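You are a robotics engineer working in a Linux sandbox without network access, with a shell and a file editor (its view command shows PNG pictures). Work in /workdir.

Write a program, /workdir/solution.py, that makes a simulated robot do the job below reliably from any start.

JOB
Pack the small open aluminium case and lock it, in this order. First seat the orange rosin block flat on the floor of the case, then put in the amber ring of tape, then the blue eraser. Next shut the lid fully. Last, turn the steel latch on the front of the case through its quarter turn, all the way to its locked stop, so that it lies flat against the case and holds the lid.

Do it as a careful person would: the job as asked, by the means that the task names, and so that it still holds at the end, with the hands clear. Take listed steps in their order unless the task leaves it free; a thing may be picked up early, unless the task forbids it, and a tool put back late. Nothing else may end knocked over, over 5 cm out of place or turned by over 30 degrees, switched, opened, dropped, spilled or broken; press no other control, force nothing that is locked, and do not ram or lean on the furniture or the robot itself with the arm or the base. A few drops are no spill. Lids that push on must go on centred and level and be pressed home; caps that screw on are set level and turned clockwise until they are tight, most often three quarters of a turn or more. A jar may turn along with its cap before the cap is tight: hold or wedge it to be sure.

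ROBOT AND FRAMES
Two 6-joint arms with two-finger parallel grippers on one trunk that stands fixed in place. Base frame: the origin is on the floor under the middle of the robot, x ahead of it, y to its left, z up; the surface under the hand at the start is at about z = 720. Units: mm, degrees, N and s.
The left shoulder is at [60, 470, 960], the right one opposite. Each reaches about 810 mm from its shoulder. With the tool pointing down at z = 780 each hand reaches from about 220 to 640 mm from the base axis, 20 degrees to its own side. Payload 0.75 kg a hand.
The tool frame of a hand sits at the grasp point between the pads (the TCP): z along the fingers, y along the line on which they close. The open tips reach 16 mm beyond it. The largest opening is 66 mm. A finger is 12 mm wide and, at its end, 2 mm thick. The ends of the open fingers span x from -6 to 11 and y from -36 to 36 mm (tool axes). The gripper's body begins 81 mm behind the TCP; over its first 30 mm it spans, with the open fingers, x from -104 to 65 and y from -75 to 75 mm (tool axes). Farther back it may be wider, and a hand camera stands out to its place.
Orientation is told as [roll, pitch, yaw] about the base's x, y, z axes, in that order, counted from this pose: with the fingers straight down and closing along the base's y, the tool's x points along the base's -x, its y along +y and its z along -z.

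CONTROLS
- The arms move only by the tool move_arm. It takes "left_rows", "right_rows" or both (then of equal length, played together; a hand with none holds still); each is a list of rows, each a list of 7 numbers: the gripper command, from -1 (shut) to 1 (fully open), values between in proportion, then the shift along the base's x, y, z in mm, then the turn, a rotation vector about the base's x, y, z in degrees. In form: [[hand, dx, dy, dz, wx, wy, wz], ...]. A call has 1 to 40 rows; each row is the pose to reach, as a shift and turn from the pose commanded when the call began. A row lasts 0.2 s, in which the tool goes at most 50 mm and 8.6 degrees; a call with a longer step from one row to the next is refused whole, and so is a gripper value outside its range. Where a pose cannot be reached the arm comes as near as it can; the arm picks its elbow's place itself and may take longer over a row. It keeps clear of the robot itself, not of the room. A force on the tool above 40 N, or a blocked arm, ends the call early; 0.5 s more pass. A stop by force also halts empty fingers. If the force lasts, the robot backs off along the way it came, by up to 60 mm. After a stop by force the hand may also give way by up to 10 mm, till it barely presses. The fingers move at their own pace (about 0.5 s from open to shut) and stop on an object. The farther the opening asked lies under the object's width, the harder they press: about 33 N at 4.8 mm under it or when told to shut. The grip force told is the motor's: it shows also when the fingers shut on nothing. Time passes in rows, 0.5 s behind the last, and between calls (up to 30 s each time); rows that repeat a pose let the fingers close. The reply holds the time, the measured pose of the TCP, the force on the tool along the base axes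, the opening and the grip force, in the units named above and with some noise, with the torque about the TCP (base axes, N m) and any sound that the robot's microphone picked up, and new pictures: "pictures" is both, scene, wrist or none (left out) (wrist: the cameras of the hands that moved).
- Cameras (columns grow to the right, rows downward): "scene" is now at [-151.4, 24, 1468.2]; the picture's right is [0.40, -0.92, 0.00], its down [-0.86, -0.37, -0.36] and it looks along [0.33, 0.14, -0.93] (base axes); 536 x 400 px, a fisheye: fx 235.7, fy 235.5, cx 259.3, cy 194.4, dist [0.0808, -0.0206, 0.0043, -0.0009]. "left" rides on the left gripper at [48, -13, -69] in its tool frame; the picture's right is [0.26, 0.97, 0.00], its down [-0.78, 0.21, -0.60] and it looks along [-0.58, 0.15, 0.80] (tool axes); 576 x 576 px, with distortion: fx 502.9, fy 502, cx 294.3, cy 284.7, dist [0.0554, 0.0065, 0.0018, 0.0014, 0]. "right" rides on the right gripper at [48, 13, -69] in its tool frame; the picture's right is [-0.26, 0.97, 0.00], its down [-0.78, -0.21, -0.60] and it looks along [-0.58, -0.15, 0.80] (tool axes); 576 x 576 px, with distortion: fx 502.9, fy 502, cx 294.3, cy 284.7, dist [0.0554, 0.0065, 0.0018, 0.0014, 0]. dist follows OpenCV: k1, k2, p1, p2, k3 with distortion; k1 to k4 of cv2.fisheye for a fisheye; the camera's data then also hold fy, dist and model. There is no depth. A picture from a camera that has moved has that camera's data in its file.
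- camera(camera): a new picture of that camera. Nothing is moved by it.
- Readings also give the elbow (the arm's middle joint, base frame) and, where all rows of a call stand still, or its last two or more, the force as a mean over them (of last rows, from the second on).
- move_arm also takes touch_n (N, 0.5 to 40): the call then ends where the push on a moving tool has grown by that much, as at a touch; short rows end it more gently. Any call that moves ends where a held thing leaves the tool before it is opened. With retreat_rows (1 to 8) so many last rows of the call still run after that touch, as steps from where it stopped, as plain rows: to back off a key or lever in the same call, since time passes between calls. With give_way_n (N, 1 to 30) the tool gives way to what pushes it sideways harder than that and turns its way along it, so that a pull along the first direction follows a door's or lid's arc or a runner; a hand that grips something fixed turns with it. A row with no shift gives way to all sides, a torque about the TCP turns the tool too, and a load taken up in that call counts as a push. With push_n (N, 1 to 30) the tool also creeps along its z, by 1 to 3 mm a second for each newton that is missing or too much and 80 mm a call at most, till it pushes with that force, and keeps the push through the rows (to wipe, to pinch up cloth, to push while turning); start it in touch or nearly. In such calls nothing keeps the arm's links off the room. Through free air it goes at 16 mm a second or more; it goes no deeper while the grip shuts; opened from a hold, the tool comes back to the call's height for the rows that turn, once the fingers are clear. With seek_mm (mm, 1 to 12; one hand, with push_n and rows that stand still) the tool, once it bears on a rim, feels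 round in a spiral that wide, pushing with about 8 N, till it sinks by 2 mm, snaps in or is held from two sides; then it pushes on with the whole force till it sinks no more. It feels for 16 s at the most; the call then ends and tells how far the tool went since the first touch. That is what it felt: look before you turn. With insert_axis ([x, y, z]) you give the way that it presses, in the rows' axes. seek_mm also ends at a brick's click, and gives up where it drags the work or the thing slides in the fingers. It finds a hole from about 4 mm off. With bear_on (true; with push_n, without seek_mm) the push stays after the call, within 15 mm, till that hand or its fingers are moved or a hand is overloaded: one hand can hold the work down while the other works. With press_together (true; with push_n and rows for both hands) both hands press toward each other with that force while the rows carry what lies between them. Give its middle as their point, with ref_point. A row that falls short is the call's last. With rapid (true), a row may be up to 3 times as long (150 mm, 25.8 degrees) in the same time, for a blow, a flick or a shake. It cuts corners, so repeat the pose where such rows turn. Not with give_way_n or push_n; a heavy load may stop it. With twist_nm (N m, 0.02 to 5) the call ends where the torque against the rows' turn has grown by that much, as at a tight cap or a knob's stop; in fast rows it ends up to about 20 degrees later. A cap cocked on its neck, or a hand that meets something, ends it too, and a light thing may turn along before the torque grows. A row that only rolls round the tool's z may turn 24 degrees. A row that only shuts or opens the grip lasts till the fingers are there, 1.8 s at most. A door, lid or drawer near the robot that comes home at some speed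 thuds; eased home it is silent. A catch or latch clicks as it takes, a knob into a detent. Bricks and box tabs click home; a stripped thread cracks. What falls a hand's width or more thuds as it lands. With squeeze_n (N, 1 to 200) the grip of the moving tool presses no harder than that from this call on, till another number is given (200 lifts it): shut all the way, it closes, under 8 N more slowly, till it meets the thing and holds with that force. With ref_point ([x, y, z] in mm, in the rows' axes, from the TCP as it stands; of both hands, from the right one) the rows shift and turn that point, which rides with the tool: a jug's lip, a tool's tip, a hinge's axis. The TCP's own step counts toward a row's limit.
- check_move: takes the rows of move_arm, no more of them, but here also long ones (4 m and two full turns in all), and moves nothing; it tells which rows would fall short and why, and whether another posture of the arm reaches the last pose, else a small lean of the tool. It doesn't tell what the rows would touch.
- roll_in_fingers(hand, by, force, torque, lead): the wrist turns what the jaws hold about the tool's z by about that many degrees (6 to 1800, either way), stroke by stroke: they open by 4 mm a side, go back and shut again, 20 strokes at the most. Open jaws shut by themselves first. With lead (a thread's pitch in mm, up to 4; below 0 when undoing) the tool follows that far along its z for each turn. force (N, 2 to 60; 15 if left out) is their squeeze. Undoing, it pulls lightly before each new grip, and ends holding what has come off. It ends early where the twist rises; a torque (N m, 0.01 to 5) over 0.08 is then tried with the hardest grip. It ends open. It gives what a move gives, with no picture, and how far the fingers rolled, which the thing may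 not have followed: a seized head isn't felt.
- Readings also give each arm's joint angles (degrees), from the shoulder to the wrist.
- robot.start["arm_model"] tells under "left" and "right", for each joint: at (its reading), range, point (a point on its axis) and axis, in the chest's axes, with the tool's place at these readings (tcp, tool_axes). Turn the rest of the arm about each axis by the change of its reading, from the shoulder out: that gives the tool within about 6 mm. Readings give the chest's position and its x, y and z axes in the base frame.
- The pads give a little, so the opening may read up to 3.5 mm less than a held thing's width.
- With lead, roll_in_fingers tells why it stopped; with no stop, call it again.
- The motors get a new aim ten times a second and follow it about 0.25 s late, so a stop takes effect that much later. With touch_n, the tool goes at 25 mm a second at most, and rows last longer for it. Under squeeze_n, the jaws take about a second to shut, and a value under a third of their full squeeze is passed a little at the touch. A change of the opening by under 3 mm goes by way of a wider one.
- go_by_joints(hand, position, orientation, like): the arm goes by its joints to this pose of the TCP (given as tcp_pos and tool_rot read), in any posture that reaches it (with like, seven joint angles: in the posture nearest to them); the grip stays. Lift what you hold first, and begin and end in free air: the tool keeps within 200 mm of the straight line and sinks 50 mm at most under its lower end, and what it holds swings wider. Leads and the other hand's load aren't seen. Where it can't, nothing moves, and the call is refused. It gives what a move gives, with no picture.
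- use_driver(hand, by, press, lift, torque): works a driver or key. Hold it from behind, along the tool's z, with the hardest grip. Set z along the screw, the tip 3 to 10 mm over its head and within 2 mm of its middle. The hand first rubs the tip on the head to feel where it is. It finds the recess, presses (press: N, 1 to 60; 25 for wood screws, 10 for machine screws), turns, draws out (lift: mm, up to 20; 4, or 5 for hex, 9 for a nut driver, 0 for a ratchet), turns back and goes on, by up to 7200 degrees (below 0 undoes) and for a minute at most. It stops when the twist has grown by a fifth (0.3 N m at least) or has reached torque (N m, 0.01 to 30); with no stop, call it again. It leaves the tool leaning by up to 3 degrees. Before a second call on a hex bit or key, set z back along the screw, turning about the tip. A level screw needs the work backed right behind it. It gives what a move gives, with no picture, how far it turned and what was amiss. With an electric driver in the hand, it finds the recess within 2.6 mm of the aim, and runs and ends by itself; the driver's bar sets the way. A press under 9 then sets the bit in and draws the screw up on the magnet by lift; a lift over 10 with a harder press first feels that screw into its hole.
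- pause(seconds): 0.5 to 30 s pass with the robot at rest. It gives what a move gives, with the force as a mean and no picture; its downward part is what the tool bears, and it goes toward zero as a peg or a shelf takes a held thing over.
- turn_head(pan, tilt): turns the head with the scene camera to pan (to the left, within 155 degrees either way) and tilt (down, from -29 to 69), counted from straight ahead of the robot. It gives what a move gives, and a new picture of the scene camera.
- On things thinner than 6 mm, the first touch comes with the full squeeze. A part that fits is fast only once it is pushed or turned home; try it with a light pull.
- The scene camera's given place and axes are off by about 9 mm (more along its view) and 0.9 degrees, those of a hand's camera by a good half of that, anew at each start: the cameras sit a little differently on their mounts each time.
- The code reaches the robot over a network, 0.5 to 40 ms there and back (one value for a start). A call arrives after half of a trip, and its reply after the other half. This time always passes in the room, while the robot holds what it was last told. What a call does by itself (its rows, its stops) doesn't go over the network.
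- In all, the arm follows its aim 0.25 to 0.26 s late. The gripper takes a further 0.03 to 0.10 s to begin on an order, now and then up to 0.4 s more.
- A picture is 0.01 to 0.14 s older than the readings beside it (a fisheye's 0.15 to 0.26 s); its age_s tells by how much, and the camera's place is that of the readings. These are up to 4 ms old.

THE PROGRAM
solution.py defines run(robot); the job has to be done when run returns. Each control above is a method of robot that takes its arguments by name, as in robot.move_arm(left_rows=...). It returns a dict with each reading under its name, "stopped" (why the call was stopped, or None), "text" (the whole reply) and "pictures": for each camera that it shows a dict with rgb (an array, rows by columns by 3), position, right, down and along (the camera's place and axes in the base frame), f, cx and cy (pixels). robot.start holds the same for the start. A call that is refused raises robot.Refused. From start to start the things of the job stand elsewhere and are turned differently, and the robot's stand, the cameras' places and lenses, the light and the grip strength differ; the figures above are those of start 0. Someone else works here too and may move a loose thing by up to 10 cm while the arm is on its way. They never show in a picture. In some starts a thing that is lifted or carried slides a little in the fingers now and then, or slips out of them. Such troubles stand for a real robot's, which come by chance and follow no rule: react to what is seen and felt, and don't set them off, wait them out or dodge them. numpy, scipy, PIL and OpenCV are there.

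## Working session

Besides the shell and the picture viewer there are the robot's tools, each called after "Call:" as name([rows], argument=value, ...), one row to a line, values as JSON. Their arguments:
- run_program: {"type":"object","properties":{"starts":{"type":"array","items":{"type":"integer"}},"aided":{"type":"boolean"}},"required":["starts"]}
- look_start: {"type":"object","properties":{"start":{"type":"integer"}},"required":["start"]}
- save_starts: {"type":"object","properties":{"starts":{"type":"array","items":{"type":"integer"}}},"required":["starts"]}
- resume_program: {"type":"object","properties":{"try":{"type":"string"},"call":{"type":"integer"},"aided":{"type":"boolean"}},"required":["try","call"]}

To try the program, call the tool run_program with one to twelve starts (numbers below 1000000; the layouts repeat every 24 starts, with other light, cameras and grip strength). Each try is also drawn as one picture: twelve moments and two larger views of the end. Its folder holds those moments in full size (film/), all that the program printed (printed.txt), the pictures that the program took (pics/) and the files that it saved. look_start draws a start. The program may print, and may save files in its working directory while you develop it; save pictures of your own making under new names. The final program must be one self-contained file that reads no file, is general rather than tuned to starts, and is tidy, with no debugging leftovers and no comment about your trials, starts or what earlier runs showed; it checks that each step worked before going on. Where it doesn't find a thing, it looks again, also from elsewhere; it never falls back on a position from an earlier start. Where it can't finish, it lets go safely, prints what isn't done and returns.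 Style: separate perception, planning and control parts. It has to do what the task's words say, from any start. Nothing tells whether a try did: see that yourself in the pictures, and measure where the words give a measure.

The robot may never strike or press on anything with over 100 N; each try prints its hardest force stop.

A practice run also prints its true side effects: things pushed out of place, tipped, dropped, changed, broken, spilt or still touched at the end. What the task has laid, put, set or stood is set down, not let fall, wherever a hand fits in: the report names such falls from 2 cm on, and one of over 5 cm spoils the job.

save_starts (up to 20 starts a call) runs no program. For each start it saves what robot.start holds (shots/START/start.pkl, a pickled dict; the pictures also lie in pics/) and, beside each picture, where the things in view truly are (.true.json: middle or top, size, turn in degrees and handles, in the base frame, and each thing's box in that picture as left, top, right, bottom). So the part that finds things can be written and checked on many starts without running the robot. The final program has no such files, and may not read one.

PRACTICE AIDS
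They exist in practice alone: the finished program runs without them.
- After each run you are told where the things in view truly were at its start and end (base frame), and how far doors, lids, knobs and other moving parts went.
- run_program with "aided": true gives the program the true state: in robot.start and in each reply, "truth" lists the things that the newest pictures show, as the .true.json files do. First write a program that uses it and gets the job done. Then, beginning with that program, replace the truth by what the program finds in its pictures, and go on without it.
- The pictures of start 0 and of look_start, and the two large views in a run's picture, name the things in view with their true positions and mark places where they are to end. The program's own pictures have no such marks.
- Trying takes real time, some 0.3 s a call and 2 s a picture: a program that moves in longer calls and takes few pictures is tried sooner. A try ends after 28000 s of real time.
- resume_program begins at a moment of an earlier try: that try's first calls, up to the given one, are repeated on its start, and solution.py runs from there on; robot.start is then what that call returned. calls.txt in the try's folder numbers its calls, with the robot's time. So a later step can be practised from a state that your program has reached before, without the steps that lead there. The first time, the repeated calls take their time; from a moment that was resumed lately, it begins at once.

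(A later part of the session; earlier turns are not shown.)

```bash
cd /workdir && cat src/e_things.py src/f_calibrate.py
```

```text
THING_SEEN = 0.55  # share of the outline
HELD_PRECISION = np.array([3.3, 3.3, 6.3, 7.0, 6.5, 7.0])  # of find_held, as shift and turn
BLOB_LEVELS = {"orange": (0.9, 1.15, 1.35), "blue": (0.2, 0.55, 0.7)}


def blobs(mask, least_area=60):
    contours, _ = cv2.findContours(mask.astype(np.uint8), cv2.RETR_EXTERNAL,
                                   cv2.CHAIN_APPROX_SIMPLE)
    return [cv2.convexHull(c) for c in contours if cv2.contourArea(c) >= least_area]


def glare_on_orange(warmth, brightness):
    """How much each pixel glares (0 to 1) in broad patches that adjoin something orange."""
    orange = np.zeros(warmth.shape, np.uint8)
    for hull in blobs(warmth > 0.95):
        cv2.fillConvexPoly(orange, hull, 1)
    orange = grown(orange, 5)
    wood = np.append(brightness[(np.abs(warmth - 0.5) < 0.25) & ~orange], 4.5)
    glare = np.clip((brightness - np.percentile(wood, 90) - 0.08) / 0.3, 0, 1)
    _, patches = cv2.connectedComponents(grown(~grown(glare < 0.4, 6), 9).astype(np.uint8))
    return glare * (orange | np.isin(patches, patches[orange & (patches > 0)]))


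def tinted(view, colour):
    """A copy of the view whose shade tells how orange, blue or bright each pixel is."""
    log = np.log(cv2.GaussianBlur(view.rgb, (0, 0), 0.9) + 12.0)
    warmth = log[..., 0] - log[..., 2]
    if colour == "blue":
        tint = -warmth
    elif colour == "bright":
        tint = np.clip(log[..., 0] + 0.7 * warmth, 3.7, 5.8)
    else:
        glare = glare_on_orange(warmth, log.mean(axis=2))
        tint = np.maximum(np.clip(warmth, 0.5, 1.4), 0.5 + 0.9 * glare)
    view = copy.copy(view)
    view.shade = tint.astype(np.float32)
    return view


def ring_top(ring):
    return [(rot_z(a) @ point, rot_z(a + 12) @ point, None) for a in range(0, 360, 12)
            for point in ([ring.half[0], 0, ring.half[2]], [ring.bore / 2, 0, ring.half[2]])]


def outline(view, thing, pose):
    """A block's silhouette, tinted on the inside, or a ring's silhouette and top edges."""
    pixels = view.project(pose(thing.hull)).astype(np.float32)
    corners = thing.hull[cv2.convexHull(pixels, returnPoints=False)[:, 0]]
    sides = [(a, b) for a, b in zip(corners, np.roll(corners, -1, axis=0)) if norm(b - a) > 1.2]
    if thing.bore:
        return Edges([(a, b, None) for a, b in sides if min(a[2], b[2]) < 0] + ring_top(thing), 2.0)
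    return Edges([(a, b, -unit(a + b)) for a, b in sides], 2.0)


def fit_outline(view, thing, guesses, usable, prior, reach, least_in_sight):
    """The share of its outline found, and the thing's pose in the tool frame, searched within
    reach (mm) of the guesses."""
    scale = view.scale_at(guesses[0].p)
    stride = max(2, int((0.8 if thing.bore else 1.2) * scale))
    pose = best_first(search_edges(view, outline(view, thing, guess), [guess], usable,
                                   int(reach * scale), stride)[0] for guess in guesses)[0][1]
    for snap in (2.5, 1.8, 1.3, 1.0) if thing.bore else (4.0, 2.5, 1.5, 1.0):
        edges = outline(view, thing, pose)
        pose, on_edge = fit_edges(view, edges, pose, usable, prior, [max(3.2, snap * scale)])
    sides = np.abs(edges.along[:, 0]) > 0.7
    slender = thing.size[0] > 2 * thing.size[1]  # then only its ends tell it from a stripe
    return min(found_share(view, pose(edges.points[part]), usable, on_edge[part], least_in_sight)
               for part in ((sides, ~sides) if slender else [slice(None)])), pose


def fit_lying(view, tool, thing, middle, usable, reach, least_in_sight):
    """Fits a thing that lies flat, within reach (mm) of a point.  Returns the share of its
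    outline that was found and its pose in the base frame."""
    def prior(pose):
        pose = tool @ pose
        return np.append(np.degrees(pose.R[:2, 2]) / 0.5, (pose.p[2] - middle[2]) / 2.0)

    fits = []
    for yaws in [[0]] if thing.bore else [range(-45, 45, 9), range(45, 135, 9)]:
        guesses = [tool.inverse() @ Pose(middle, rot_z(yaw)) for yaw in yaws]
        share, pose = fit_outline(view, thing, guesses, usable, prior, reach, least_in_sight)
        fits.append((share, tool @ pose))
    return best_first(fits)[0]


def find_on_table(view, tool, thing, usable):
    """Tries each patch of the thing's colour and size; returns what fit_lying returns."""
    tints, eye, height = tinted(view, thing.colour), tool(view.mount.p), TABLE_Z + thing.half[2]
    fits, tried = [(0.0, None)], []
    for level in BLOB_LEVELS[thing.colour]:
        for hull in blobs((tints.shade > level) & usable):
            ray = tool.R @ view.ray(cv2.minAreaRect(hull)[0])
            middle = eye + ray * (height - eye[2]) / min(ray[2], -0.05)
            face = thing.size[0] * thing.size[1] * view.scale_at(tool.local(middle)) ** 2
            if (0.25 < cv2.contourArea(hull) / face < 3.5 and in_work_area(middle)
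                    and all(norm(middle - other) > 5 for other in tried)):
                tried.append(middle)
                fits.append(fit_lying(view if thing.bore else tints, tool, thing, middle, usable,
                                      22.0, 0.9))
    return best_first(fits)[0]


def find_held(view, thing, expected):
    """The share of its outline found and the pose in the tool frame of a thing that the pads
    hold: it may have slid along them or swivelled between them."""
    def prior(pose):
        return np.append((pose.p - expected.p) / [6.0, 0.5, 6.0],
                         turn_of(pose.R @ expected.R.T) / [1.0, 8.0, 1.0])

    shown, usable = view if thing.bore else tinted(view, thing.colour), clear_of_fingers(view)
    fits = []
    for pitches in ((0,), (10, 20, 30), (-10, -20, -30)):
        guesses = [expected.nudged(np.array([0, 0, z, 0, pitch, 0]))
                   for z in (0, -4, 4, -9, 9) for pitch in pitches]
        share, pose = fit_outline(shown, thing, guesses, usable, prior, 12.0, 0.45)
        fits.append((share - 0.02 * norm(prior(pose)), pose))
    return best_first(fits)[0]


def outside_of_case(view, case):
    """The pixels that the case's body does not cover; case is its pose in the tool frame."""
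    return ~outline_mask(view, whole_case(case).surface(200))


def inside_of_case(view, case):
    """The pixels that show the inside of the case through its opening."""
    inner = CASE_HALF - CASE_WALL - 1.5
    return outline_mask(view, Box(case, (*-inner, CASE_RIM), (*inner, CASE_RIM)).surface(200))


def find_in_case(view, tool, case, thing, level, usable):
    """Looks in the case for a thing that rests at about a level above the table.
    Returns what fit_lying returns."""
    usable = usable & inside_of_case(view, tool.inverse() @ case)
    if not usable.any():
        return 0.0, None
    if not thing.bore:  # against the dark brown lining, orange shows by its brightness
        view = tinted(view, "bright" if thing.colour == "orange" else thing.colour)
    share, pose = fit_lying(view, tool, thing, case(UP * (level + thing.half[2])), usable, 36, 0.35)
    inside = (np.abs(case.local(pose(thing.hull))[:, :2]) < CASE_HALF + 1).all()
    return share * inside, pose


JOINT_OFFSET_SPREAD = np.array([1.5, 1.0, 1.3, 3.0, 2.5, 2.5])


@dataclass
class Sighting:
    """The case as one hand saw it: the joint angles read and its pose in the tool frame."""
    hand: str
    q: np.ndarray
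    case: Pose


def on_table(pose):
    """The upright pose on the table nearest to a measured pose of the case."""
    middle = pose([0, 0, CASE_RIM])
    return Pose([middle[0], middle[1], TABLE_Z], rot_z(pose.yaw))


def stands_upright(pose):
    return pose.tilt < 6 and abs(pose.p[2] - TABLE_Z) < 12


def calibrate(sightings):
    """The joint offsets with which all sightings show one case upright on the table.
    Returns them by hand, the case's pose and each sighting's miss."""
    first = on_table(forward(sightings[0].hand, sightings[0].q) @ sightings[0].case)
    landmark = Pose([0, 0, CASE_RIM])

    def unpack(x):
        case = Pose(first.p + [x[12], x[13], 0], rot_z(first.yaw + x[14]))
        return dict(zip(HANDS, x[:12].reshape(2, 6))), case

    def misses(x):
        offsets, case = unpack(x)
        seen = [forward(s.hand, s.q + offsets[s.hand]) @ s.case @ landmark for s in sightings]
        return np.array([[*(pose.p - case(landmark.p)), *(2.5 * turn_of(pose.R @ case.R.T))]
                         for pose in seen])

    def residuals(x):
        offsets, _ = unpack(x)
        tip_errors = [forward(hand, q + offsets[hand])(TIP) - forward(hand, q)(TIP)
                      for hand, q in {s.hand: s.q for s in sightings}.items()]
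        return np.concatenate([misses(x).ravel(), x[:12] / np.tile(JOINT_OFFSET_SPREAD, 2),
                               np.ravel(tip_errors) / 6.0])

    best = least_squares(residuals, np.zeros(15), loss="soft_l1", f_scale=2.0).x
    return (*unpack(best), norm(misses(best)))
```

```bash
cd /workdir && cat src/k_plan.py
```

```text
# ======================================================================================
# Planning
# ======================================================================================

JOINT_LOW = np.array([-120.0, -60.0, 32.0, -168.0, 18.0, -168.0])
JOINT_HIGH = np.array([120.0, 68.5, 160.0, 168.0, 122.0, 168.0])
STRETCHED = 60.0  # below this elbow angle, joint friction reads as a large force
PLATFORM = Box(Pose(), (-400, -700, 770), (177, 700, 858))  # what the arms stand on
HAND_BODY = np.concatenate([Box(Pose(), low, high).surface(14.0) for low, high in (
    ((-20, -78, -90), (25, 78, -65)),  # finger rail
    ((-104, -21, -130), (-57, 21, -93)),  # block on the back of the hand
    ((25, -24, -85), (65, 24, -63)),  # camera
    ((-34, -32, -225), (30, 32, -90)))])  # wrist
BODY_MARGIN = 4.0
ROOMY = 7.0  # more clearance than this gains nothing
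GRIP_HEIGHT = {ROSIN: 5.5, TAPE: 4.0, ERASER: 2.4}  # of the fingers' lowest point


def between(a, b, share):
    return Pose(a.p + (b.p - a.p) * share, rot_vec(turn_of(b.R @ a.R.T) * share) @ a.R)


def straight_poses(poses, max_shift=12.0, max_turn=6.0):
    """Steps on straight lines from the first pose through the others."""
    fine = []
    for a, b in zip(poses, poses[1:]):
        count = 1 + int(max(norm(b.beyond(a).reshape(2, 3)) / [max_shift, max_turn]))
        fine += [between(a, b, (i + 1) / count) for i in range(count)]
    return fine


def tool_axes(along, closing):
    """Tool axes whose fingers point along one direction and close nearest to another."""
    z = unit(along)
    y = unit(closing - z * np.dot(closing, z))
    return np.array([np.cross(y, z), y, z]).T


def raised(tool, tip_z):
    return tool.shifted(UP * max(0.0, tip_z - tool(TIP)[2]))


def top_side(thing, pose):
    return pose(thing.hull)[:, 2].max()


def underside(thing, pose):
    return pose(thing.hull)[:, 2].min()


@functools.lru_cache(maxsize=None)
def finger_points(opening):
    points = []
    for side in (1, -1):
        sections = finger_hull(side, opening).reshape(-1, 4, 3)
        sections = np.concatenate([sections, (sections[:, :2] + sections[:, 2:]) / 2], axis=1)
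        for a, b, count in zip(sections, sections[1:], (16, 4, 3)):
            points += list(np.linspace(a, b, count))
    return np.concatenate(points)


@functools.lru_cache(maxsize=None)
def thing_points(thing):
    return thing.hull[::3] if thing.bore else Box(Pose(), -thing.half, thing.half).surface(6.0)


def case_boxes(case, lid_angle, latch_angle=LATCH_OPEN):
    """The walls, corner posts, lid and latch; a part whose angle is None is left out."""
    (x, y), boxes = CASE_HALF, []
    for s in (1, -1):
        boxes += [Box(case, (s * x, -y, 0), (s * (x - CASE_WALL), y, CASE_RIM)),
                  Box(case, (-x, s * y, 0), (x, s * (y - CASE_WALL), CASE_RIM))]
        boxes += [Box(case, (s * x, t * y, 0), (s * (x - 11), t * (y - 11), CASE_RIM))
                  for t in (1, -1)]
    if lid_angle is not None:
        boxes.append(Box(case @ lid_frame(lid_angle), (-x - 4, -y, CASE_RIM),
                         (x, y, CASE_RIM + LID_THICKNESS + 8)))
    if latch_angle is not None:
        boxes.append(Box(case @ latch_frame(latch_angle), (-46, -10, 20), (-38, 10, 64)))
    return boxes


def whole_case(case):
    return Box(case, (*-CASE_HALF, 0), (*CASE_HALF, CASE_RIM))


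def backdrop(case):
    """The part of the table behind the case, where other things stand."""
    return Box(Pose(case.p), (85, -900, 0), (600, 900, 900))


def whole_hand(tool):
    return Box(tool, (-104, -78, -230), (65, 78, 16))


class Space:
    """Tells how much room a hand, and what it may hold, has among obstacles."""

    def __init__(self, obstacles, opening, load=None):
        self.obstacles = obstacles
        near = [finger_points(round(opening))]
        if load is not None:
            thing, in_hand = load
            near.append(in_hand(thing_points(thing)))
        self.points = np.concatenate([HAND_BODY] + near)
        self.margin = BODY_MARGIN * (np.arange(len(self.points)) < len(HAND_BODY))

    def clearances(self, tools):
        """The room at each pose, told up to 25 mm."""
        points = np.array([tool(self.points) for tool in tools])
        room = np.minimum(25.0, points[:, :len(HAND_BODY), 2].min(axis=1) - TABLE_Z - BODY_MARGIN)
        middle = points[len(points) // 2]
        spread = norm(points - middle).max(axis=0) + self.margin
        for box in self.obstacles:
            near = box.distance(middle) - spread < room.max()
            if near.any():
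                room = np.minimum(room, (box.distance(points[:, near]) - self.margin[near]).min(1))
        return room

    def along(self, *tools):
        return self.clearances([tools[0]] + straight_poses(tools, 6.0, 3.0)).min()


def reachable(arm, *tools):
    """Whether the arm can take these poses.  The robot keeps clear of its platform by its
    own readings, so both the true and the read pose have to."""
    for tool in tools:
        q = inverse(arm.hand, tool) - arm.offset
        if (q < JOINT_LOW).any() or (q > JOINT_HIGH).any():
            return False
        outline = np.concatenate([HAND_BODY, finger_points(round(FULL_OPENING))[::5]])
        if min(PLATFORM.distance(pose(outline)).min() for pose in (tool, forward(arm.hand, q))) < 4:
            return False
    return True


def stretch(arm, tool):
    """A cost for an elbow that is more stretched than is good."""
    return max(0.0, STRETCHED - (inverse(arm.hand, tool) - arm.offset)[2]) ** 1.5 / 12


def strain(arm, tool):
    """A cost for postures with a twisted wrist or a stretched elbow."""
    q = inverse(arm.hand, tool)
    return (abs(q[3]) + abs(q[5] - 45)) / 120 + stretch(arm, tool)


def plan_rise(tool, space):
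    """How far a hand has to rise to be off the table and clear of the obstacles."""
    return next((z for z in range(0, 110, 10) if tool(TIP)[2] + z > TABLE_Z + 15
                 and space.along(tool.shifted(z * UP)) > 3), 110)


def plan_route(arm, goal, space):
    """Joint waypoints to a pose: direct, or else over the things in between."""
    def lifted(tool, tip_z):
        return np.clip(inverse(arm.hand, raised(tool, tip_z)), JOINT_LOW + arm.offset,
                       JOINT_HIGH + arm.offset)

    routes = []
    for height in (None, 65, 100, 170, 230):
        vias = [] if height is None else [lifted(t, TABLE_Z + height) for t in (arm.tool, goal)]
        route = [arm.q] + vias + [inverse(arm.hand, goal)]
        tools = [forward(arm.hand, q) for a, b in zip(route, route[1:])
                 for q in np.linspace(a, b, 3 + int(np.abs(b - a).max() / 1.5))]
        room = space.clearances(tools)
        room = np.minimum(room, [PLATFORM.distance(t(space.points)).min() + 8 for t in tools])
        lack = min(15.0, room[0] - 0.5, room[-1] - 0.5) - room.min()
        if lack <= 0:
            return route[1:]
        routes.append((room.min(), route[1:]))
    return best_first(routes)[0][1]


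def plan_view(arm, target, attitudes, space):
    """A pose whose camera aims at a point, or None.  Of the attitudes, each (lean, yaw toward
    the other arm's side, distance), it has the first that works without stretching."""
    mount, tools = nominal_mount(arm.hand).shifted(arm.mount_shift), []
    through = unit(np.array([0.0, 0.0, 3.0]) - mount.p)
    for lean, yaw, distance in attitudes:
        R = leaning(lean, -SIDE[arm.hand] * yaw)
        tool = Pose(target - R @ (mount.p + distance * through), R)
        if reachable(arm, tool) and space.along(tool) > 15:
            tools.append(tool)
    return min(tools, key=lambda tool: stretch(arm, tool), default=None)


def lowest_finger_point(tool, opening):
    return min(tool(finger_hull(side, opening))[:, 2].min() for side in (1, -1))


def grasp_on(thing, lean, offset):
    """The tool's pose in the thing's frame."""
    tool = tool_at([offset, 0, 0], leaning(lean))
    return tool.shifted(UP * (GRIP_HEIGHT[thing] - thing.half[2] - lowest_finger_point(tool, 0)))


def release_opening(thing):
    return thing.size[1] + (4.0 if thing is ERASER else 6.0)


@dataclass
class Seat:
    """Where the middle of a thing's underside is to rest, in the case's frame, and how far
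    from there it may be along x and y."""
    point: np.ndarray
    play: tuple


def plan_placing(arm, case, thing, in_hand, seat):
    """(score, tool pose) that sets a held thing on its seat, as level and as clear of the
    walls as the arm's reach allows; None if there is none."""
    space = Space(case_boxes(case, LID_OPEN, None), release_opening(thing), (thing, in_hand))
    side, best = SIDE[arm.hand], None
    grid = np.array(list(itertools.product(np.linspace(-1, 1, 5), np.linspace(-1, 1, 9), [0])))
    attitudes = []
    for roll, pitch, yaw in itertools.product((0, 4, 8, 11, 14), (0, -5, 5, -10, 10),
                                              (0, 7, 14, 22, 32, 45)):
        posed = Pose(R=rot_z(-side * yaw) @ rot_x(-side * roll) @ rot_y(pitch))
        posed = posed.shifted(seat.point - UP * underside(thing, posed))
        middle = case @ posed @ in_hand.inverse()
        cost = 0.012 * roll ** 2 + 0.03 * pitch ** 2 + 0.02 * yaw + stretch(arm, middle)
        attitudes.append((cost, middle))
    for cost, middle in sorted(attitudes, key=lambda attitude: attitude[0]):
        if best is not None and ROOMY - cost <= best[0]:
            break
        if not reachable(arm, middle):
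            continue
        tools = [middle.shifted(case.R @ shift) for shift in grid * (*seat.play, 0)]
        room = space.clearances(tools)
        scores = np.minimum(room, ROOMY) - cost - 0.5 * norm(grid)
        for i in np.argsort(-scores)[:4]:
            if (room[i] > 1.5 and (best is None or scores[i] > best[0])
                    and reachable(arm, tools[i], over_rim(tools[i], thing, in_hand))):
                best = scores[i], tools[i]
    return best


def plan_resting(arm, thing, in_hand, obstacles):
    """A tool pose that lays a held thing on a free spot of the table, where it is easy to take
    anew; None if there is none."""
    space, side = Space(obstacles, FULL_OPENING, (thing, in_hand)), SIDE[arm.hand]
    for yaw, x, y in itertools.product((20, 50, -10), (330, 280, 380), (210, 270, 150, 330)):
        posed = Pose([x, side * y, TABLE_Z + thing.half[2]], rot_z(-side * yaw))
        tool = posed @ in_hand.inverse()
        above = tool.shifted(30 * UP)
        if reachable(arm, above, tool) and space.along(above, tool) > 15:
            return tool
    return None


def over_rim(tool, thing, in_hand):
    return tool.shifted(UP * (TABLE_Z + CASE_RIM + 11 - underside(thing, tool @ in_hand)))


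@dataclass
class Pick:
    """How a thing is taken: the way down, the opening on it, the way up and how it is held."""
    arm: object
    above: Pose
    grasp: Pose
    opening: float
    way_up: list
    in_hand: Pose

    @property
    def near(self):
        return between(self.grasp, self.above, 0.33)

    def moved(self, change):
        return Pick(self.arm, change @ self.above, change @ self.grasp, self.opening,
                    [change @ tool for tool in self.way_up], self.in_hand)


def ways_to_take(arm, thing, pose, grasp, obstacles):
    """(score, Pick) for each way round in which a grasp fits on the thing where it lies.
    The grasp may be a little askew: the closing fingers turn the thing straight."""
    turns = (range(0, 360, 15), (0,)) if thing.bore else ((0, 180), (0, -7, 7, -14, 14))
    for turn, askew in itertools.product(*turns):
        tool = pose @ Pose(R=rot_z(turn + askew)) @ grasp
        above = tool @ Pose([9, 0, -58])
        if not reachable(arm, tool, above):
            continue
        room, opening = max((min(Space(obstacles, thing.size[1] + slack).along(above, tool),
                                 slack / 2, ROOMY), thing.size[1] + slack) for slack in (18, 11, 7))
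        if room < 1.5 or Space(obstacles, FULL_OPENING).along(above) < 5:
            continue
        loaded = Space(obstacles, thing.size[1], (thing, grasp.inverse()))
        back = -unit(tool.R[:, 2] * [1, 1, 0])
        for slide in (0, 12, 24, -12, -24):
            way_up = [tool.shifted(slide * back + UP * z) for z in (2, 32)][slide == 0:]
            if loaded.along(*way_up) > 3 and loaded.along(tool, *way_up) > min(
                    3.0, loaded.along(tool) - 2.5) and reachable(arm, *way_up):
                yield (room - strain(arm, tool) - 0.25 * abs(askew) - 0.03 * abs(slide),
                       Pick(arm, above, tool, opening, way_up, grasp.inverse()))
                break


def plan_pick(arms, case, thing, pose, seat, obstacles):
    """The best Pick whose grip also serves to set the thing on its seat, if one is given;
    None if there is none."""
    best = (-np.inf, None)
    leans = (20, 15, 26, 32, 9) if seat else (0, 10, 20, 30, 40, -10, -20, -30)
    for arm, lean, offset in itertools.product(arms, leans, (0,) if thing.bore else (0, 6, -6)):
        grasp = grasp_on(thing, lean, offset)
        picks = best_first(ways_to_take(arm, thing, pose, grasp, obstacles))
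        cost = 0.1 * abs(offset) + 0.02 * abs(lean) + norm(arm.tool.p - pose.p) / 200
        if picks and picks[0][0] + ROOMY - cost > best[0]:
            placing = plan_placing(arm, case, thing, grasp.inverse(), seat) if seat else (ROOMY,)
            if placing is not None and picks[0][0] + placing[0] - cost > best[0]:
                best = picks[0][0] + placing[0] - cost, picks[0][1]
    return best[1]


FORK_OPENING = 54.0


def plan_lid_swing(hand, case, angle):
    """Tool poses that fork the lid's side between the open fingers, lead it down around its
    hinge and draw the lower finger out from under it."""
    s = SIDE[hand]

    def fork(at_angle, outside):
        lid = case @ lid_frame(at_angle)
        R = tool_axes(case.R @ [0.1, -0.9 * s, -0.42], -s * lid.R[:, 2])
        lower_tip = lid([-24.0, s * (CASE_HALF[1] - 14 + outside), CASE_RIM - 7])
        return tool_at(lower_tip - s * R[:, 1] * FORK_OPENING / 2, R)

    swing = [fork(a, 0) for a in np.linspace(angle, 15, 2 + int(angle / 8))]
    return [fork(angle, 50), *swing, fork(15, 55).shifted(8 * UP)]


def plan_lid_press(hand, case, angle):
    """Tool poses with which the shut fingers press a lid that stands ajar home."""
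    spot = np.array([-31.0, 38.0 * SIDE[hand], CASE_RIM + LID_THICKNESS])
    R = case.R @ leaning(25, -40 * SIDE[hand])
    return [tool_at(case(tip), R) for tip in (lid_frame(angle)(spot + 30 * UP),
                                              lid_frame(angle)(spot), spot - 2 * UP)]


def plan_latch(arm, case, obstacles):
    """Tool poses with which the shut fingers get under the latch and sweep it up against
    the case; None if the arm has no room for it."""
    tips = [(x, 0, z) for x, z in ((-100, 70), (-96, 10), (-83, 9), (-76, 21), (-70, 32),
                                   (-62, 41), (-54, 46))]
    space, options = Space(obstacles, 0), []
    for lean, yaw in itertools.product((48, 44, 40, 35, 30), range(-45, 46, 15)):
        R = case.R @ leaning(lean, -SIDE[arm.hand] * yaw)
        tools = [tool_at(case(tip), R) for tip in tips]
        if reachable(arm, *tools) and space.along(*tools[:-1]) > 2:
            options.append((0.5 * lean - 0.2 * abs(yaw) - strain(arm, tools[-1]), tools))
    return best_first(options)[0][1] if options else None
```

```bash
cd /workdir && cat src/m_control.py
```

```text
# ======================================================================================
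# Control
# ======================================================================================

ROW_TIME, MAX_ROWS = 0.2, 40
FAST, CAREFUL, SLOW = 150.0, 60.0, 25.0  # mm/s
JOINT_FRICTION = np.array([0.13, 0.29, 0.25, 0.13, 0.21, 0.15])  # as an angle of lag
SHORTFALLS = ("out of reach", "would meet")


class Setback(Exception):
    """A step did not go as planned."""


def gravity_sag(hand, q):
    """How far ahead of each soft joint its command has to lie to bear the arm's weight."""
    s = -SIDE[hand]
    forearm = rot_y(q[1] + q[2])
    wrist = forearm @ rot_z(s * q[3])
    moment = np.cross(UP, (wrist @ rot_y(q[4]))[:, 2])
    upper, fore = np.sin(np.radians(q[1] + UPPER_ARM_CRANK)), forearm[0, 2]
    return np.array([0, -1.06 * upper - 0.76 * fore, -0.34 * fore - 0.06 * moment[1],
                     -0.09 * s * moment @ forearm[:, 2], 0.15 * moment @ wrist[:, 1], 0])


class Lag:
    """Tells the command with which an arm comes to rest at given joint readings.  A Kalman
    filter learns what the model of sag and friction leaves out."""

    def __init__(self, hand):
        self.hand = hand
        self.state = np.zeros(12)  # shift and turn of the command, more friction for each joint
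        self.doubt = np.diag(np.repeat([3.0, 0.6, 0.1, 0.1], 3) ** 2)

    def command(self, q, heading):
        """The commanded tool pose, for joints that last moved in the directions of heading."""
        sag = gravity_sag(self.hand, q)
        friction = JOINT_FRICTION + 0.63 * np.abs(sag) + self.state[6:]
        return forward(self.hand, q + sag + heading * friction).nudged(self.state)

    def unsettle(self, shift, turn):
        self.doubt[:6, :6] += np.diag(np.repeat([shift, turn], 3) ** 2)

    def learn(self, command, q, heading):
        """Takes in that the arm has come to rest in free air at q under a command."""
        jacobian = np.array([forward(self.hand, q + step).beyond(forward(self.hand, q))
                             for step in np.eye(6)]).T
        effect = np.hstack([np.eye(6), jacobian * heading])
        surprise = command.beyond(self.command(q, heading))
        weight = np.linalg.inv(effect @ self.doubt @ effect.T + 0.15 ** 2 * jacobian @ jacobian.T
                               + 0.01 * np.eye(6))
        gain = self.doubt @ effect.T @ weight / max(1.0, surprise @ weight @ surprise / 30)
        self.state += gain @ surprise
        self.doubt -= gain @ effect @ self.doubt


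def subdivided(hand, path, max_shift, max_turn):
    """A joint path with so many steps put in that the tool's steps stay within the limits."""
    fine = [path[0]]
    for a, b in zip(path, path[1:]):
        poses = [forward(hand, a + (b - a) * t) for t in np.linspace(0, 1, 7)]
        need = max(max(norm(v.p - u.p) / max_shift, norm(turn_of(v.R @ u.R.T)) / max_turn)
                   for u, v in zip(poses, poses[1:]))
        count = max(1, int(np.ceil(6 * need)))
        fine += [a + (b - a) * (i + 1) / count for i in range(count)]
    return fine


def in_turns(hand, path):
    """Near full stretch, the friction of a shoulder and an elbow that turn against each other
    reads as a force that can stop the robot.  Returns a path on which they take turns there,
    the one that lifts the hand first."""
    def bent(q, shoulder_angle, elbow_angle):
        wrist = forward(hand, [q[0], shoulder_angle, elbow_angle, *q[3:]])(-WRIST_TO_TCP * UP)
        axes = forward(hand, q).R
        return inverse(hand, Pose(wrist + axes[:, 2] * WRIST_TO_TCP, axes))

    result = [path[0]]
    for q in path[1:]:
        last = result[-1]
        step = q - last
        if min(q[2], last[2]) > STRETCHED or step[1] * step[2] >= 0:
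            result.append(q)
        elif abs(step[2]) < 0.7:
            result.append(bent(q, q[1] + step[2] / 2, last[2]))
        else:
            stairs = np.linspace(last, q, 2 + int(min(abs(step[2]), 2 * abs(step[1])) / 5))
            for a, b in zip(stairs, stairs[1:]):
                result += [bent((a + b) / 2, *(np.minimum(a, b)[1:3] - 0.3)), b]
    return result


class Link:
    """Calls the robot and keeps its newest readings."""

    def __init__(self, robot):
        self.robot = robot
        self.readings = dict(robot.start)
        self.clicks = 0

    def call(self, control, **arguments):
        try:
            reply = getattr(self.robot, control)(**arguments)
        except self.robot.Refused as refusal:
            raise Setback(f"{control} refused: {refusal}") from refusal
        self.readings.update(reply)
        self.clicks += sum("click" in line for line in reply["text"].splitlines()
                           if "heard" in line)
        return reply


class Arm:
    """Moves one arm along joint paths, making up for sag, friction and joint offsets."""

    def __init__(self, link, hand):
        self.link, self.hand = link, hand
        self.offset = np.zeros(6)  # true minus read joint angles
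        self.mount_shift = np.zeros(3)
        self.heading = np.zeros(6)  # the direction in which each joint moved last
        self.lag = Lag(hand)
        self.command = self._command_for(self.q).shifted(-2.8 * UP)
        self.shaken = False  # after a stop, the command is known only roughly
        self.grip = 1.0
        self.last_look = None
        self.load = None  # the thing in the fingers and its pose in the tool frame

    @property
    def opening(self):
        return self.link.readings[self.hand + "_width"]

    @property
    def holding(self):
        return self.load is not None and self.opening > 0.4 * self.load[0].size[1]

    @property
    def q(self):
        readings = self.link.readings
        axes = forward(self.hand, np.delete(readings[self.hand + "_joint angles"], 2)).R
        return inverse(self.hand, Pose(readings[self.hand + "_tcp_pos"], axes)) + self.offset

    @property
    def tool(self):
        return forward(self.hand, self.q)

    def _command_for(self, q):
        return self.lag.command(q - self.offset, self.heading)

    def _learn(self):
        self.lag.learn(self.command, self.q - self.offset, self.heading)
        self.shaken = False

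    def _play(self, commands):
        commands = straight_poses([self.command] + commands, 45.0, 7.8)
        for first in range(0, len(commands), MAX_ROWS):
            batch = commands[first:first + MAX_ROWS]
            rows = [[self.grip, *pose.beyond(self.command).tolist()] for pose in batch]
            reply = self.link.call("move_arm", **{self.hand + "_rows": rows})
            self.command = batch[-1]
            trouble = reply["stopped"] or next((s for s in SHORTFALLS if s in reply["text"]), None)
            if trouble:
                self.heading, self.shaken = np.zeros(6), True
                self.command = forward(self.hand, self.q - self.offset).shifted(7 * UP)
                self.lag.unsettle(8.0, 2.0)
                raise Setback(f"the {self.hand} arm stopped ({trouble})")

    def follow(self, path, speed=FAST, touching=False):
        """Moves through joint waypoints.  With touching, the path may end against something."""
        drift = 0.1 + 0.002 * norm(forward(self.hand, path[-1]).p - self.tool.p)
        self.lag.unsettle(drift, drift / 6)
        path = subdivided(self.hand, [self.q, *path], speed * ROW_TIME,
                          min(7.0, 0.6 * speed * ROW_TIME))
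        path, commands = in_turns(self.hand, path), []
        for a, b in zip(path, path[1:]):
            before, turning = self.heading, np.abs(b - a) > 0.02
            self.heading = np.where(turning, np.sign(b - a), before)
            if min(a[2], b[2]) <= STRETCHED and self.heading[1] * self.heading[2] <= 0:
                self.heading[1:3] = self.heading[1 if turning[1] else 2]
            if (self.heading != before)[1:3].any():
                commands.append(self._command_for(a))
            commands.append(self._command_for(b))
        easing = self._command_for(0.3 * path[-2] + 0.7 * path[-1])
        self._play(commands[:-1] + [easing] + commands[-1:] * 3)
        if not touching:
            self._learn()

    def move(self, *poses, speed=CAREFUL, touching=False):
        """Moves the tool through poses on straight lines."""
        self.follow([inverse(self.hand, pose) for pose in straight_poses([self.tool, *poses])],
                    speed, touching)

    def miss(self, pose):
        """Where the finger ends are, counted from where a pose has them."""
        return self.tool(TIP) - pose(TIP)

    def lower(self, goal):
        """Lowers the hand through a pose until something holds it up.
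        Returns how far above the pose that was."""
        start = self.miss(goal)[2]
        for height in (36, 22, 9, -5, -9, -13):
            if height < start - 6:
                aim = goal.shifted(height * UP)
                self.move(aim, speed=SLOW, touching=True)
                if self.miss(aim)[2] > (7 if height > 0 else 3):
                    break
                if height > 0:
                    self._learn()
        return self.miss(goal)[2]

    def set_opening(self, opening):
        """Moves the fingers; the arm stays where it is and no longer presses."""
        self.grip = float(np.clip(2 * opening / FULL_OPENING - 1, -1, 1))
        for _ in range(3):
            before = self.opening
            self._play([self._command_for(self.q)] * 3)
            if abs(self.opening - opening) < 1.5 or abs(self.opening - before) < 0.5:
                break

    def look(self):
        """A picture of the hand's camera, and the true tool pose for it."""
        picture = self.link.call("camera", camera=self.hand)["pictures"][self.hand]
        view = HandView(self.hand, picture, self.opening, self.mount_shift)
        self.last_look = view, forward(self.hand, inverse(self.hand, view.tool) + self.offset)
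        return self.last_look
```

```bash
cd /workdir && cat src/p_job.py
```

```text
# ======================================================================================
# Job
# ======================================================================================

# Attitudes of a looking hand: lean, yaw toward the other arm's side, distance.
WIDE_VIEWS = [(12, 0, 370), (5, 15, 350), (15, 20, 350)]
FRONT_VIEWS = [(18, 0, 215), (24, 10, 230), (30, 20, 250), (36, 30, 260)]
CALIBRATION_VIEWS = [[(10, 0, 260), (18, 5, 260), (26, 15, 260)],
                     [(12, 42, 215), (20, 42, 230)],
                     [(24, -12, 185), (24, 0, 195), (30, 0, 200), (28, 15, 215)]]
STEEP_VIEWS = [(lean, yaw, 235) for lean in range(-10, 31, 4) for yaw in (25, 45)]
SURVEY_VIEWS = [(lean, yaw, distance) for distance in (320, 280) for lean in range(-20, 21, 10)
                for yaw in (0, 30)]


class Workplace:
    """Moves the hands about and keeps up what is known of the scene."""

    def __init__(self, robot):
        self.link = Link(robot)
        self.arms = [Arm(self.link, hand) for hand in HANDS]
        self.case = None
        self.lid_angle = LID_OPEN
        self.lying = {}  # thing yet to be packed: pose in the base frame
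        self.packed = {}  # thing: pose in the case's frame

    def obstacles(self, without=None, latch_angle=LATCH_OPEN):
        boxes = [Box(pose, -thing.half, thing.half) for thing, pose in self.lying.items()
                 if thing is not without]
        if self.case is not None:
            boxes += case_boxes(self.case, self.lid_angle, latch_angle)
        return boxes

    def open_air(self, arm, *blocks):
        """The space for a hand on its way, with the case as a solid block."""
        if self.case is not None:
            blocks += (whole_case(self.case),)
        return Space([*self.obstacles(), *blocks], arm.opening, arm.load)

    def other(self, arm):
        return next(each for each in self.arms if each is not arm)

    def arms_near(self, point):
        return sorted(self.arms, key=lambda arm: norm(arm.tool.p - point))

    def arm_for(self, point):
        return min(self.arms, key=lambda arm: norm(shoulder(arm.hand) - point))

    # ---- moving about ----

    def draw_up(self, arm):
        """Draws a hand straight up until it is clear of everything, and steady after a stop."""
        for _ in range(3):
            rise = plan_rise(arm.tool, self.open_air(arm))
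            if not rise and not arm.shaken:
                return
            arm.move(arm.tool.shifted(max(rise, 12) * UP))

    def open_wide(self, arm):
        if arm.opening < FULL_OPENING - 2:
            self.draw_up(arm)
            rise = plan_rise(arm.tool, Space(self.obstacles(), FULL_OPENING))
            if rise:
                arm.move(arm.tool.shifted(rise * UP))
            arm.set_opening(FULL_OPENING)

    def go(self, arm, goal):
        self.draw_up(arm)
        route = plan_route(arm, goal, self.open_air(arm, whole_hand(self.other(arm).tool)))
        arm.follow(route, 0.7 * FAST if arm.load else FAST)

    def park(self, arm):
        rest = Pose([300, 340 * SIDE[arm.hand], 890], leaning(-20))
        if norm(arm.tool.p - rest.p) > 25:
            self.go(arm, rest)

    def travel(self, arm, goal):
        """Takes a hand to a pose in free air, with the other hand out of the way."""
        self.park(self.other(arm))
        self.go(arm, goal)

    def viewpoint(self, arm, target, attitudes):
        unknown = [] if self.case is None else [backdrop(self.case)]
        return plan_view(arm, target, attitudes, Space(self.obstacles() + unknown, FULL_OPENING))

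    def look_at(self, arm, target, attitudes):
        goal = self.viewpoint(arm, target, attitudes)
        if goal is None:
            raise Setback("there is no place to look from")
        self.open_wide(arm)
        self.travel(arm, goal)
        return arm.look()

    # ---- getting to know the hands ----

    def calibrate_cameras(self):
        """Measures where each hand's camera sits, against several stretches of the table."""
        for arm in self.arms:
            self.park(arm)
        for arm in self.arms:
            fits = []
            while len(fits) < 4:
                if fits:
                    self.travel(arm, arm.tool.shifted([0, -60 * SIDE[arm.hand], -15]))
                fits = best_first(fits + [measure_mount(arm.look()[0])])
                if fits[0][0] > 0.8 or any(norm(fit[1] - fits[0][1]) < 1 for fit in fits[1:]):
                    break
            arm.mount_shift = fits[0][1]

    def calibrate_arms(self):
        """Finds the case, and from several views of it the arms' joint offsets."""
        sightings = [self.search_case()]

        def adopt():
            offsets, self.case, misses = calibrate(sightings)
            for each in self.arms:
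                each.offset = offsets[each.hand]
            return misses

        adopt()
        for arm in self.arms_near(self.case.p):
            for attitudes in CALIBRATION_VIEWS:
                known = any(sighting.hand == arm.hand for sighting in sightings)
                view, tool = self.look_at(arm, self.case(UP * CASE_RIM), attitudes)
                share, case = fit_case(view, case_edges(self.lid_angle), tool.inverse() @ self.case,
                                       (12, 4) if known else (24, 7), clear_of_fingers(view))
                if share > CASE_SEEN:
                    sightings.append(Sighting(arm.hand, inverse(arm.hand, view.tool), case))
                    adopt()
        misses = adopt()
        good = [sighting.hand for sighting, miss in zip(sightings, misses) if miss < 5]
        if min(good.count(hand) for hand in HANDS) < 2 or misses.max() > 15:
            for arm in self.arms:
                arm.offset = np.zeros(6)
            raise Setback("the views of the case do not agree")

    # ---- finding the case and the things ----

    def search_case(self):
        """Looks over the table until the case shows; notes it and returns that Sighting."""
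        for x, y in ((470, 10), (470, -70), (470, 110), (380, -10), (470, -180), (470, 220)):
            target = np.array([x, y, TABLE_Z + CASE_RIM])
            arm = self.arm_for(target)
            view, tool = self.look_at(arm, target, WIDE_VIEWS)
            share, case = spot_case(view, tool, case_edges(self.lid_angle), target)
            if share > CASE_SEEN:
                self.case = on_table(tool @ case)
                return Sighting(arm.hand, inverse(arm.hand, view.tool), case)
        raise Setback("the case is not to be seen")

    def view_case(self, arm, attitudes):
        """Looks at the case, searching anew if it has been moved, and notes how it and its lid
        stand.  Returns the view, its tool pose and the case's pose in the tool frame."""
        for searched in (False, True):
            view, tool = self.look_at(arm, self.case(45 * UP), attitudes)
            usable, expected = clear_of_fingers(view), tool.inverse() @ self.case
            for lid_angle, doubt in ((self.lid_angle, (12, 3)), (self.lid_angle, (24, 12)),
                                     (None, (18, 9))):
                share, case = fit_case(view, case_edges(lid_angle), expected, doubt, usable)
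                if share > CASE_SEEN and stands_upright(tool @ case):
                    self.case = on_table(tool @ case)
                    self.lid_angle = measure_lid(view, case, usable)
                    return view, tool, case
            if not searched:
                self.search_case()
        raise Setback("the case cannot be made out")

    def note_things(self, view, tool):
        """Notes the unpacked things that a picture shows, on the table or in the case.
        Returns them."""
        usable, seen = clear_of_fingers(view), []
        beside_case = usable & outside_of_case(view, tool.inverse() @ self.case)
        unpacked = [thing for thing in THINGS if thing not in self.packed]
        for thing in unpacked:
            fits = [find_on_table(view, tool, thing, beside_case)]
            if thing is unpacked[0]:
                fits += [find_in_case(view, tool, self.case, thing, level, usable) for level in
                         [CASE_FLOOR] + [top_side(*below) for below in self.packed.items()]]
            share, pose = best_first(fits)[0]
            if share > THING_SEEN:
                self.lying[thing] = Pose(pose.p, rot_z(pose.yaw))
                seen.append(thing)
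        return seen

    def survey(self, wanted, near):
        """Looks over the table, from a point outward, until the wanted things have shown."""
        missing = set(wanted)
        rounds = [[(330, y) for y in (-270, -135, 0, 135, 270)],
                  [(x, y) for x in (250, 470) for y in (-330, -200, -70, 70, 200, 330)]]
        for places in rounds:
            for place in sorted(places, key=lambda p: norm(p - near[:2])):
                target = np.array([*place, TABLE_Z])
                arm = self.arm_for(target)
                if self.viewpoint(arm, target, SURVEY_VIEWS):
                    missing -= set(self.note_things(*self.look_at(arm, target, SURVEY_VIEWS)))
                if not missing:
                    return

    def locate(self, thing, near):
        """Looks for a thing in the case, if the point is close to it, and then on the table."""
        self.lying.pop(thing, None)
        if norm((near - self.case.p)[:2]) < 120:
            for arm in self.arms_near(self.case.p):
                if thing in self.note_things(*self.view_case(arm, STEEP_VIEWS)[:2]):
                    return
        self.survey([thing], near)

    def in_case(self, thing):
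        return (np.abs(self.case.local(self.lying[thing].p)[:2]) < CASE_HALF).all()


class Job(Workplace):
    """The steps of the job.  Each raises Setback where it has not worked, and may be run anew."""

    def __init__(self, robot):
        super().__init__(robot)
        self.last_place = np.array([330.0, 0.0, TABLE_Z])  # where a search for a thing begins

    # ---- taking a thing ----

    def seat_for(self, thing):
        """The floor for the first thing, the top of the highest one for the others."""
        if not self.packed:
            return Seat(UP * CASE_FLOOR, (7.0, 10.0))
        below, pose = max(self.packed.items(), key=lambda item: top_side(*item))
        room = CASE_HALF - CASE_WALL - 7 - thing.half[:2]
        return Seat(np.append(np.clip(pose.p[:2], -room, room), top_side(below, pose)), (2.0, 2.0))

    def aim_afresh(self, thing, pick):
        """Looks at the thing.  Returns the Pick moved to where it shows, or None if that needs
        a new plan."""
        before = self.lying[thing]
        if thing not in self.note_things(*pick.arm.look()):
            return None
        seen = self.lying[thing]
        turn = 0.0 if thing.bore else wrap(seen.yaw - before.yaw, 180)
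        pick = pick.moved(Pose(seen.p, rot_z(turn)) @ Pose(-before.p))
        room = Space(self.obstacles(without=thing), pick.opening).along(pick.above, pick.grasp)
        return pick if norm(seen.p - before.p) < 7 and abs(turn) < 6 and room > 0.5 else None

    def close_in(self, thing):
        """Brings a hand down to just short of the thing, looking on the way.
        Returns the Pick, or None if there is no way to take the thing."""
        for _ in range(4):
            pose, obstacles = self.lying[thing], self.obstacles(without=thing)
            self.last_place = pose.p
            planned = (plan_pick(self.arms, self.case, thing, pose, self.seat_for(thing), obstacles)
                       or plan_pick(self.arms, self.case, thing, pose, None, obstacles))
            if planned is None:
                return None
            arm = planned.arm
            self.open_wide(arm)
            self.travel(arm, planned.above)
            pick = self.aim_afresh(thing, planned)
            if self.lying[thing] is pose:
                del self.lying[thing]
                raise Setback(f"the {thing.name} is no longer where it was")
            if pick is not None:
                arm.set_opening(pick.opening)
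                arm.move(pick.near)
                final = self.aim_afresh(thing, pick)
                if final is not None:
                    return final
                arm.move(pick.above)
        raise Setback(f"the {thing.name} does not stay put")

    def take(self, thing, pick):
        arm = pick.arm
        arm.move(pick.grasp, speed=SLOW, touching=True)
        too_high = arm.miss(pick.grasp)[2]
        if 1.8 < too_high < 5:
            arm.move(pick.grasp.shifted(-UP * (too_high - 0.5)), speed=SLOW, touching=True)
        miss = arm.miss(pick.grasp) @ arm.tool.R * [1, 0, 1]
        if norm(miss) < 4.5:
            arm.set_opening(0)
        if not -5 < arm.opening - thing.size[1] < 2.5:
            arm.set_opening(pick.opening)
            arm.move(pick.above)
            raise Setback(f"the fingers missed the {thing.name}")
        del self.lying[thing]
        arm.load = thing, pick.in_hand.shifted(-miss)
        arm.move(*pick.way_up)

    def check_load(self, arm):
        """Looks at what the hand holds; returns whether it has slid in the fingers."""
        thing, expected = arm.load
        share, pose = find_held(arm.look()[0], thing, expected)
        if not arm.holding:
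            raise Setback(f"the {thing.name} has left the fingers")
        slid = share > THING_SEEN and norm(pose.beyond(expected) / HELD_PRECISION) > 1
        if slid:
            arm.load = thing, pose
        return slid

    # ---- setting it down ----

    def let_go(self, arm):
        """Opens the fingers a little and draws them out; returns where the thing was left."""
        thing, in_hand = arm.load
        pose = arm.tool @ in_hand
        spare = lowest_finger_point(arm.tool, release_opening(thing)) - underside(thing, pose)
        if spare < 3.5:  # opening, the finger ends could catch on what lies below
            arm.move(arm.tool.shifted((5.5 - spare) * UP), speed=SLOW, touching=True)
        self.last_place, arm.load = pose.p, None
        arm.set_opening(release_opening(thing))
        arm.move(raised(arm.tool, TABLE_Z + CASE_RIM + 15))
        return pose

    def bring_over_seat(self, arm):
        """Carries the held thing over its seat; returns the tool pose that sets it down."""
        self.draw_up(arm)
        self.check_load(arm)
        for _ in range(4):
            thing, in_hand = arm.load
            placing = plan_placing(arm, self.case, thing, in_hand, self.seat_for(thing))
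            if placing is None:
                raise Setback(f"the {thing.name} does not go in as it is held")
            above = over_rim(placing[1], thing, in_hand)
            if norm(arm.miss(above)) > 6 or norm(turn_of(above.R @ arm.tool.R.T)) > 3:
                self.travel(arm, above.shifted(6 * UP))
                arm.move(above, speed=SLOW)
                if self.check_load(arm):
                    continue
            return placing[1]
        raise Setback(f"the {thing.name} keeps sliding in the fingers")

    def set_in_case(self, arm):
        """Lowers the held thing until it rests on its seat."""
        goal = self.bring_over_seat(arm)
        (thing, in_hand), (view, tool) = arm.load, arm.last_look
        usable = clear_of_fingers(view) & ~grown(outline_mask(view, in_hand(thing.hull)), 8)
        if not case_in_place(view, case_edges(self.lid_angle), tool.inverse() @ self.case, usable):
            raise Setback("the case is not where it was")
        if abs(arm.lower(goal)) > 7:
            raise Setback(f"the {thing.name} did not come to rest on its seat")

    def empty_hands(self):
        """Lays a thing that is still held on the table, or notes where it was lost."""
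        for arm in self.arms:
            if arm.holding:
                thing, in_hand = arm.load
                goal = plan_resting(arm, thing, in_hand, self.obstacles())
                if goal is None:
                    goal = arm.tool.shifted(UP * (TABLE_Z - underside(thing, arm.tool @ in_hand)))
                else:
                    self.travel(arm, goal.shifted(30 * UP))
                arm.lower(goal)
                self.let_go(arm)
                self.view_case(arm, FRONT_VIEWS)
            elif arm.load is not None:
                self.last_place, arm.load = arm.tool(TIP), None

    def pack(self, thing):
        self.empty_hands()
        if thing not in self.lying:
            self.locate(thing, self.last_place)
        if thing not in self.lying:
            raise Setback(f"the {thing.name} is not to be seen")
        pick = self.close_in(thing)
        if pick is not None:
            self.take(thing, pick)
            persist(lambda: self.set_in_case(pick.arm), 3)
            felt = self.let_go(pick.arm)
            self.locate(thing, self.case.p)
            middle_z = TABLE_Z + self.seat_for(thing).point[2] + thing.half[2]
            self.lying.setdefault(thing, Pose([*felt.p[:2], middle_z], rot_z(felt.yaw)))
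        if not self.in_case(thing):
            raise Setback(f"the {thing.name} is still outside the case")
        self.packed[thing] = self.case.inverse() @ self.lying.pop(thing)

    # ---- shutting and locking ----

    def arm_and_way(self, plan):
        """The nearest arm that reaches all the poses of a plan for the lid, and those poses."""
        for arm in self.arms_near(self.case.p):
            tools = plan(arm.hand, self.case, self.lid_angle)
            if reachable(arm, *tools):
                return arm, tools
        raise Setback("the lid is out of reach")

    def lead_lid_down(self):
        arm, (beside, *swing, away) = self.arm_and_way(plan_lid_swing)
        self.travel(arm, beside)
        arm.set_opening(FORK_OPENING)
        arm.move(between(beside, swing[0], 0.5))
        try:
            arm.move(swing[0], speed=SLOW)
            arm.move(*swing[1:-2], speed=SLOW)
            arm.move(*swing[-2:], speed=SLOW, touching=True)
            self.lid_angle = 0
        finally:
            arm.move(arm.tool.shifted(away.p - swing[-1].p), speed=SLOW)

    def press_lid_home(self):
        arm, (above, *down) = self.arm_and_way(plan_lid_press)
        arm.set_opening(0)
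        self.travel(arm, above)
        try:
            arm.move(*down, speed=SLOW, touching=True)
            self.lid_angle = 0
        finally:
            arm.move(above)

    def shut_lid(self):
        if self.lid_angle > 35:
            self.lead_lid_down()
        else:
            self.press_lid_home()
        self.view_case(self.arms_near(self.case.p)[0], FRONT_VIEWS)
        if self.lid_angle > 1:
            raise Setback(f"the lid stands open by {self.lid_angle} degrees")

    def lock_latch(self):
        for arm in self.arms_near(self.case.p):
            tools = plan_latch(arm, self.case, self.obstacles(latch_angle=None))
            if tools is not None:
                break
        else:
            raise Setback("the latch is out of reach")
        clicks, axes = self.link.clicks, tools[-1].R
        arm.set_opening(0)
        self.travel(arm, tools[0])
        arm.move(between(tools[0], tools[1], 0.7))
        try:
            arm.move(*tools[1:3], speed=SLOW)
            arm.move(*tools[3:], speed=SLOW, touching=True)
            for x in range(-50, -31, 3):
                if self.link.clicks == clicks:
                    arm.move(tool_at(self.case([x, 0, 48]), axes), speed=SLOW, touching=True)
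        finally:
            arm.move(arm.tool.shifted(self.case.R @ [-45, 0, 10]))
        view, _, case = self.view_case(arm, FRONT_VIEWS)
        angle = measure_latch(view, case)
        locked = self.link.clicks > clicks if angle is None else angle <= 2
        if not locked or self.lid_angle > 1:
            raise Setback("the latch is not at its stop")


def persist(step, tries):
    """Runs a step, anew after each setback, until it has worked."""
    for tries_left in reversed(range(tries)):
        try:
            return step()
        except Setback as setback:
            if not tries_left:
                raise
            print(f"{setback}; trying again")


def run(robot):
    job = Job(robot)
    steps = [("measure the cameras", job.calibrate_cameras, 3),
             ("find the case", job.calibrate_arms, 4),
             ("find the things", lambda: job.survey(THINGS, job.last_place), 3),
             *((f"pack the {t.name}", functools.partial(job.pack, t), 9) for t in THINGS),
             ("shut the lid", job.shut_lid, 4),
             ("lock the latch", job.lock_latch, 4)]
    try:
        while steps:
            persist(*steps[0][1:])
            del steps[0]
        print("The case is packed, shut and locked.")
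    except Setback as setback:
        print(f"Gave up: {setback}.  Not done: {', '.join(step[0] for step in steps)}.")
    for last_step in [job.empty_hands] + [functools.partial(job.park, arm) for arm in job.arms]:
        with contextlib.suppress(Setback):
            persist(last_step, 3)
```

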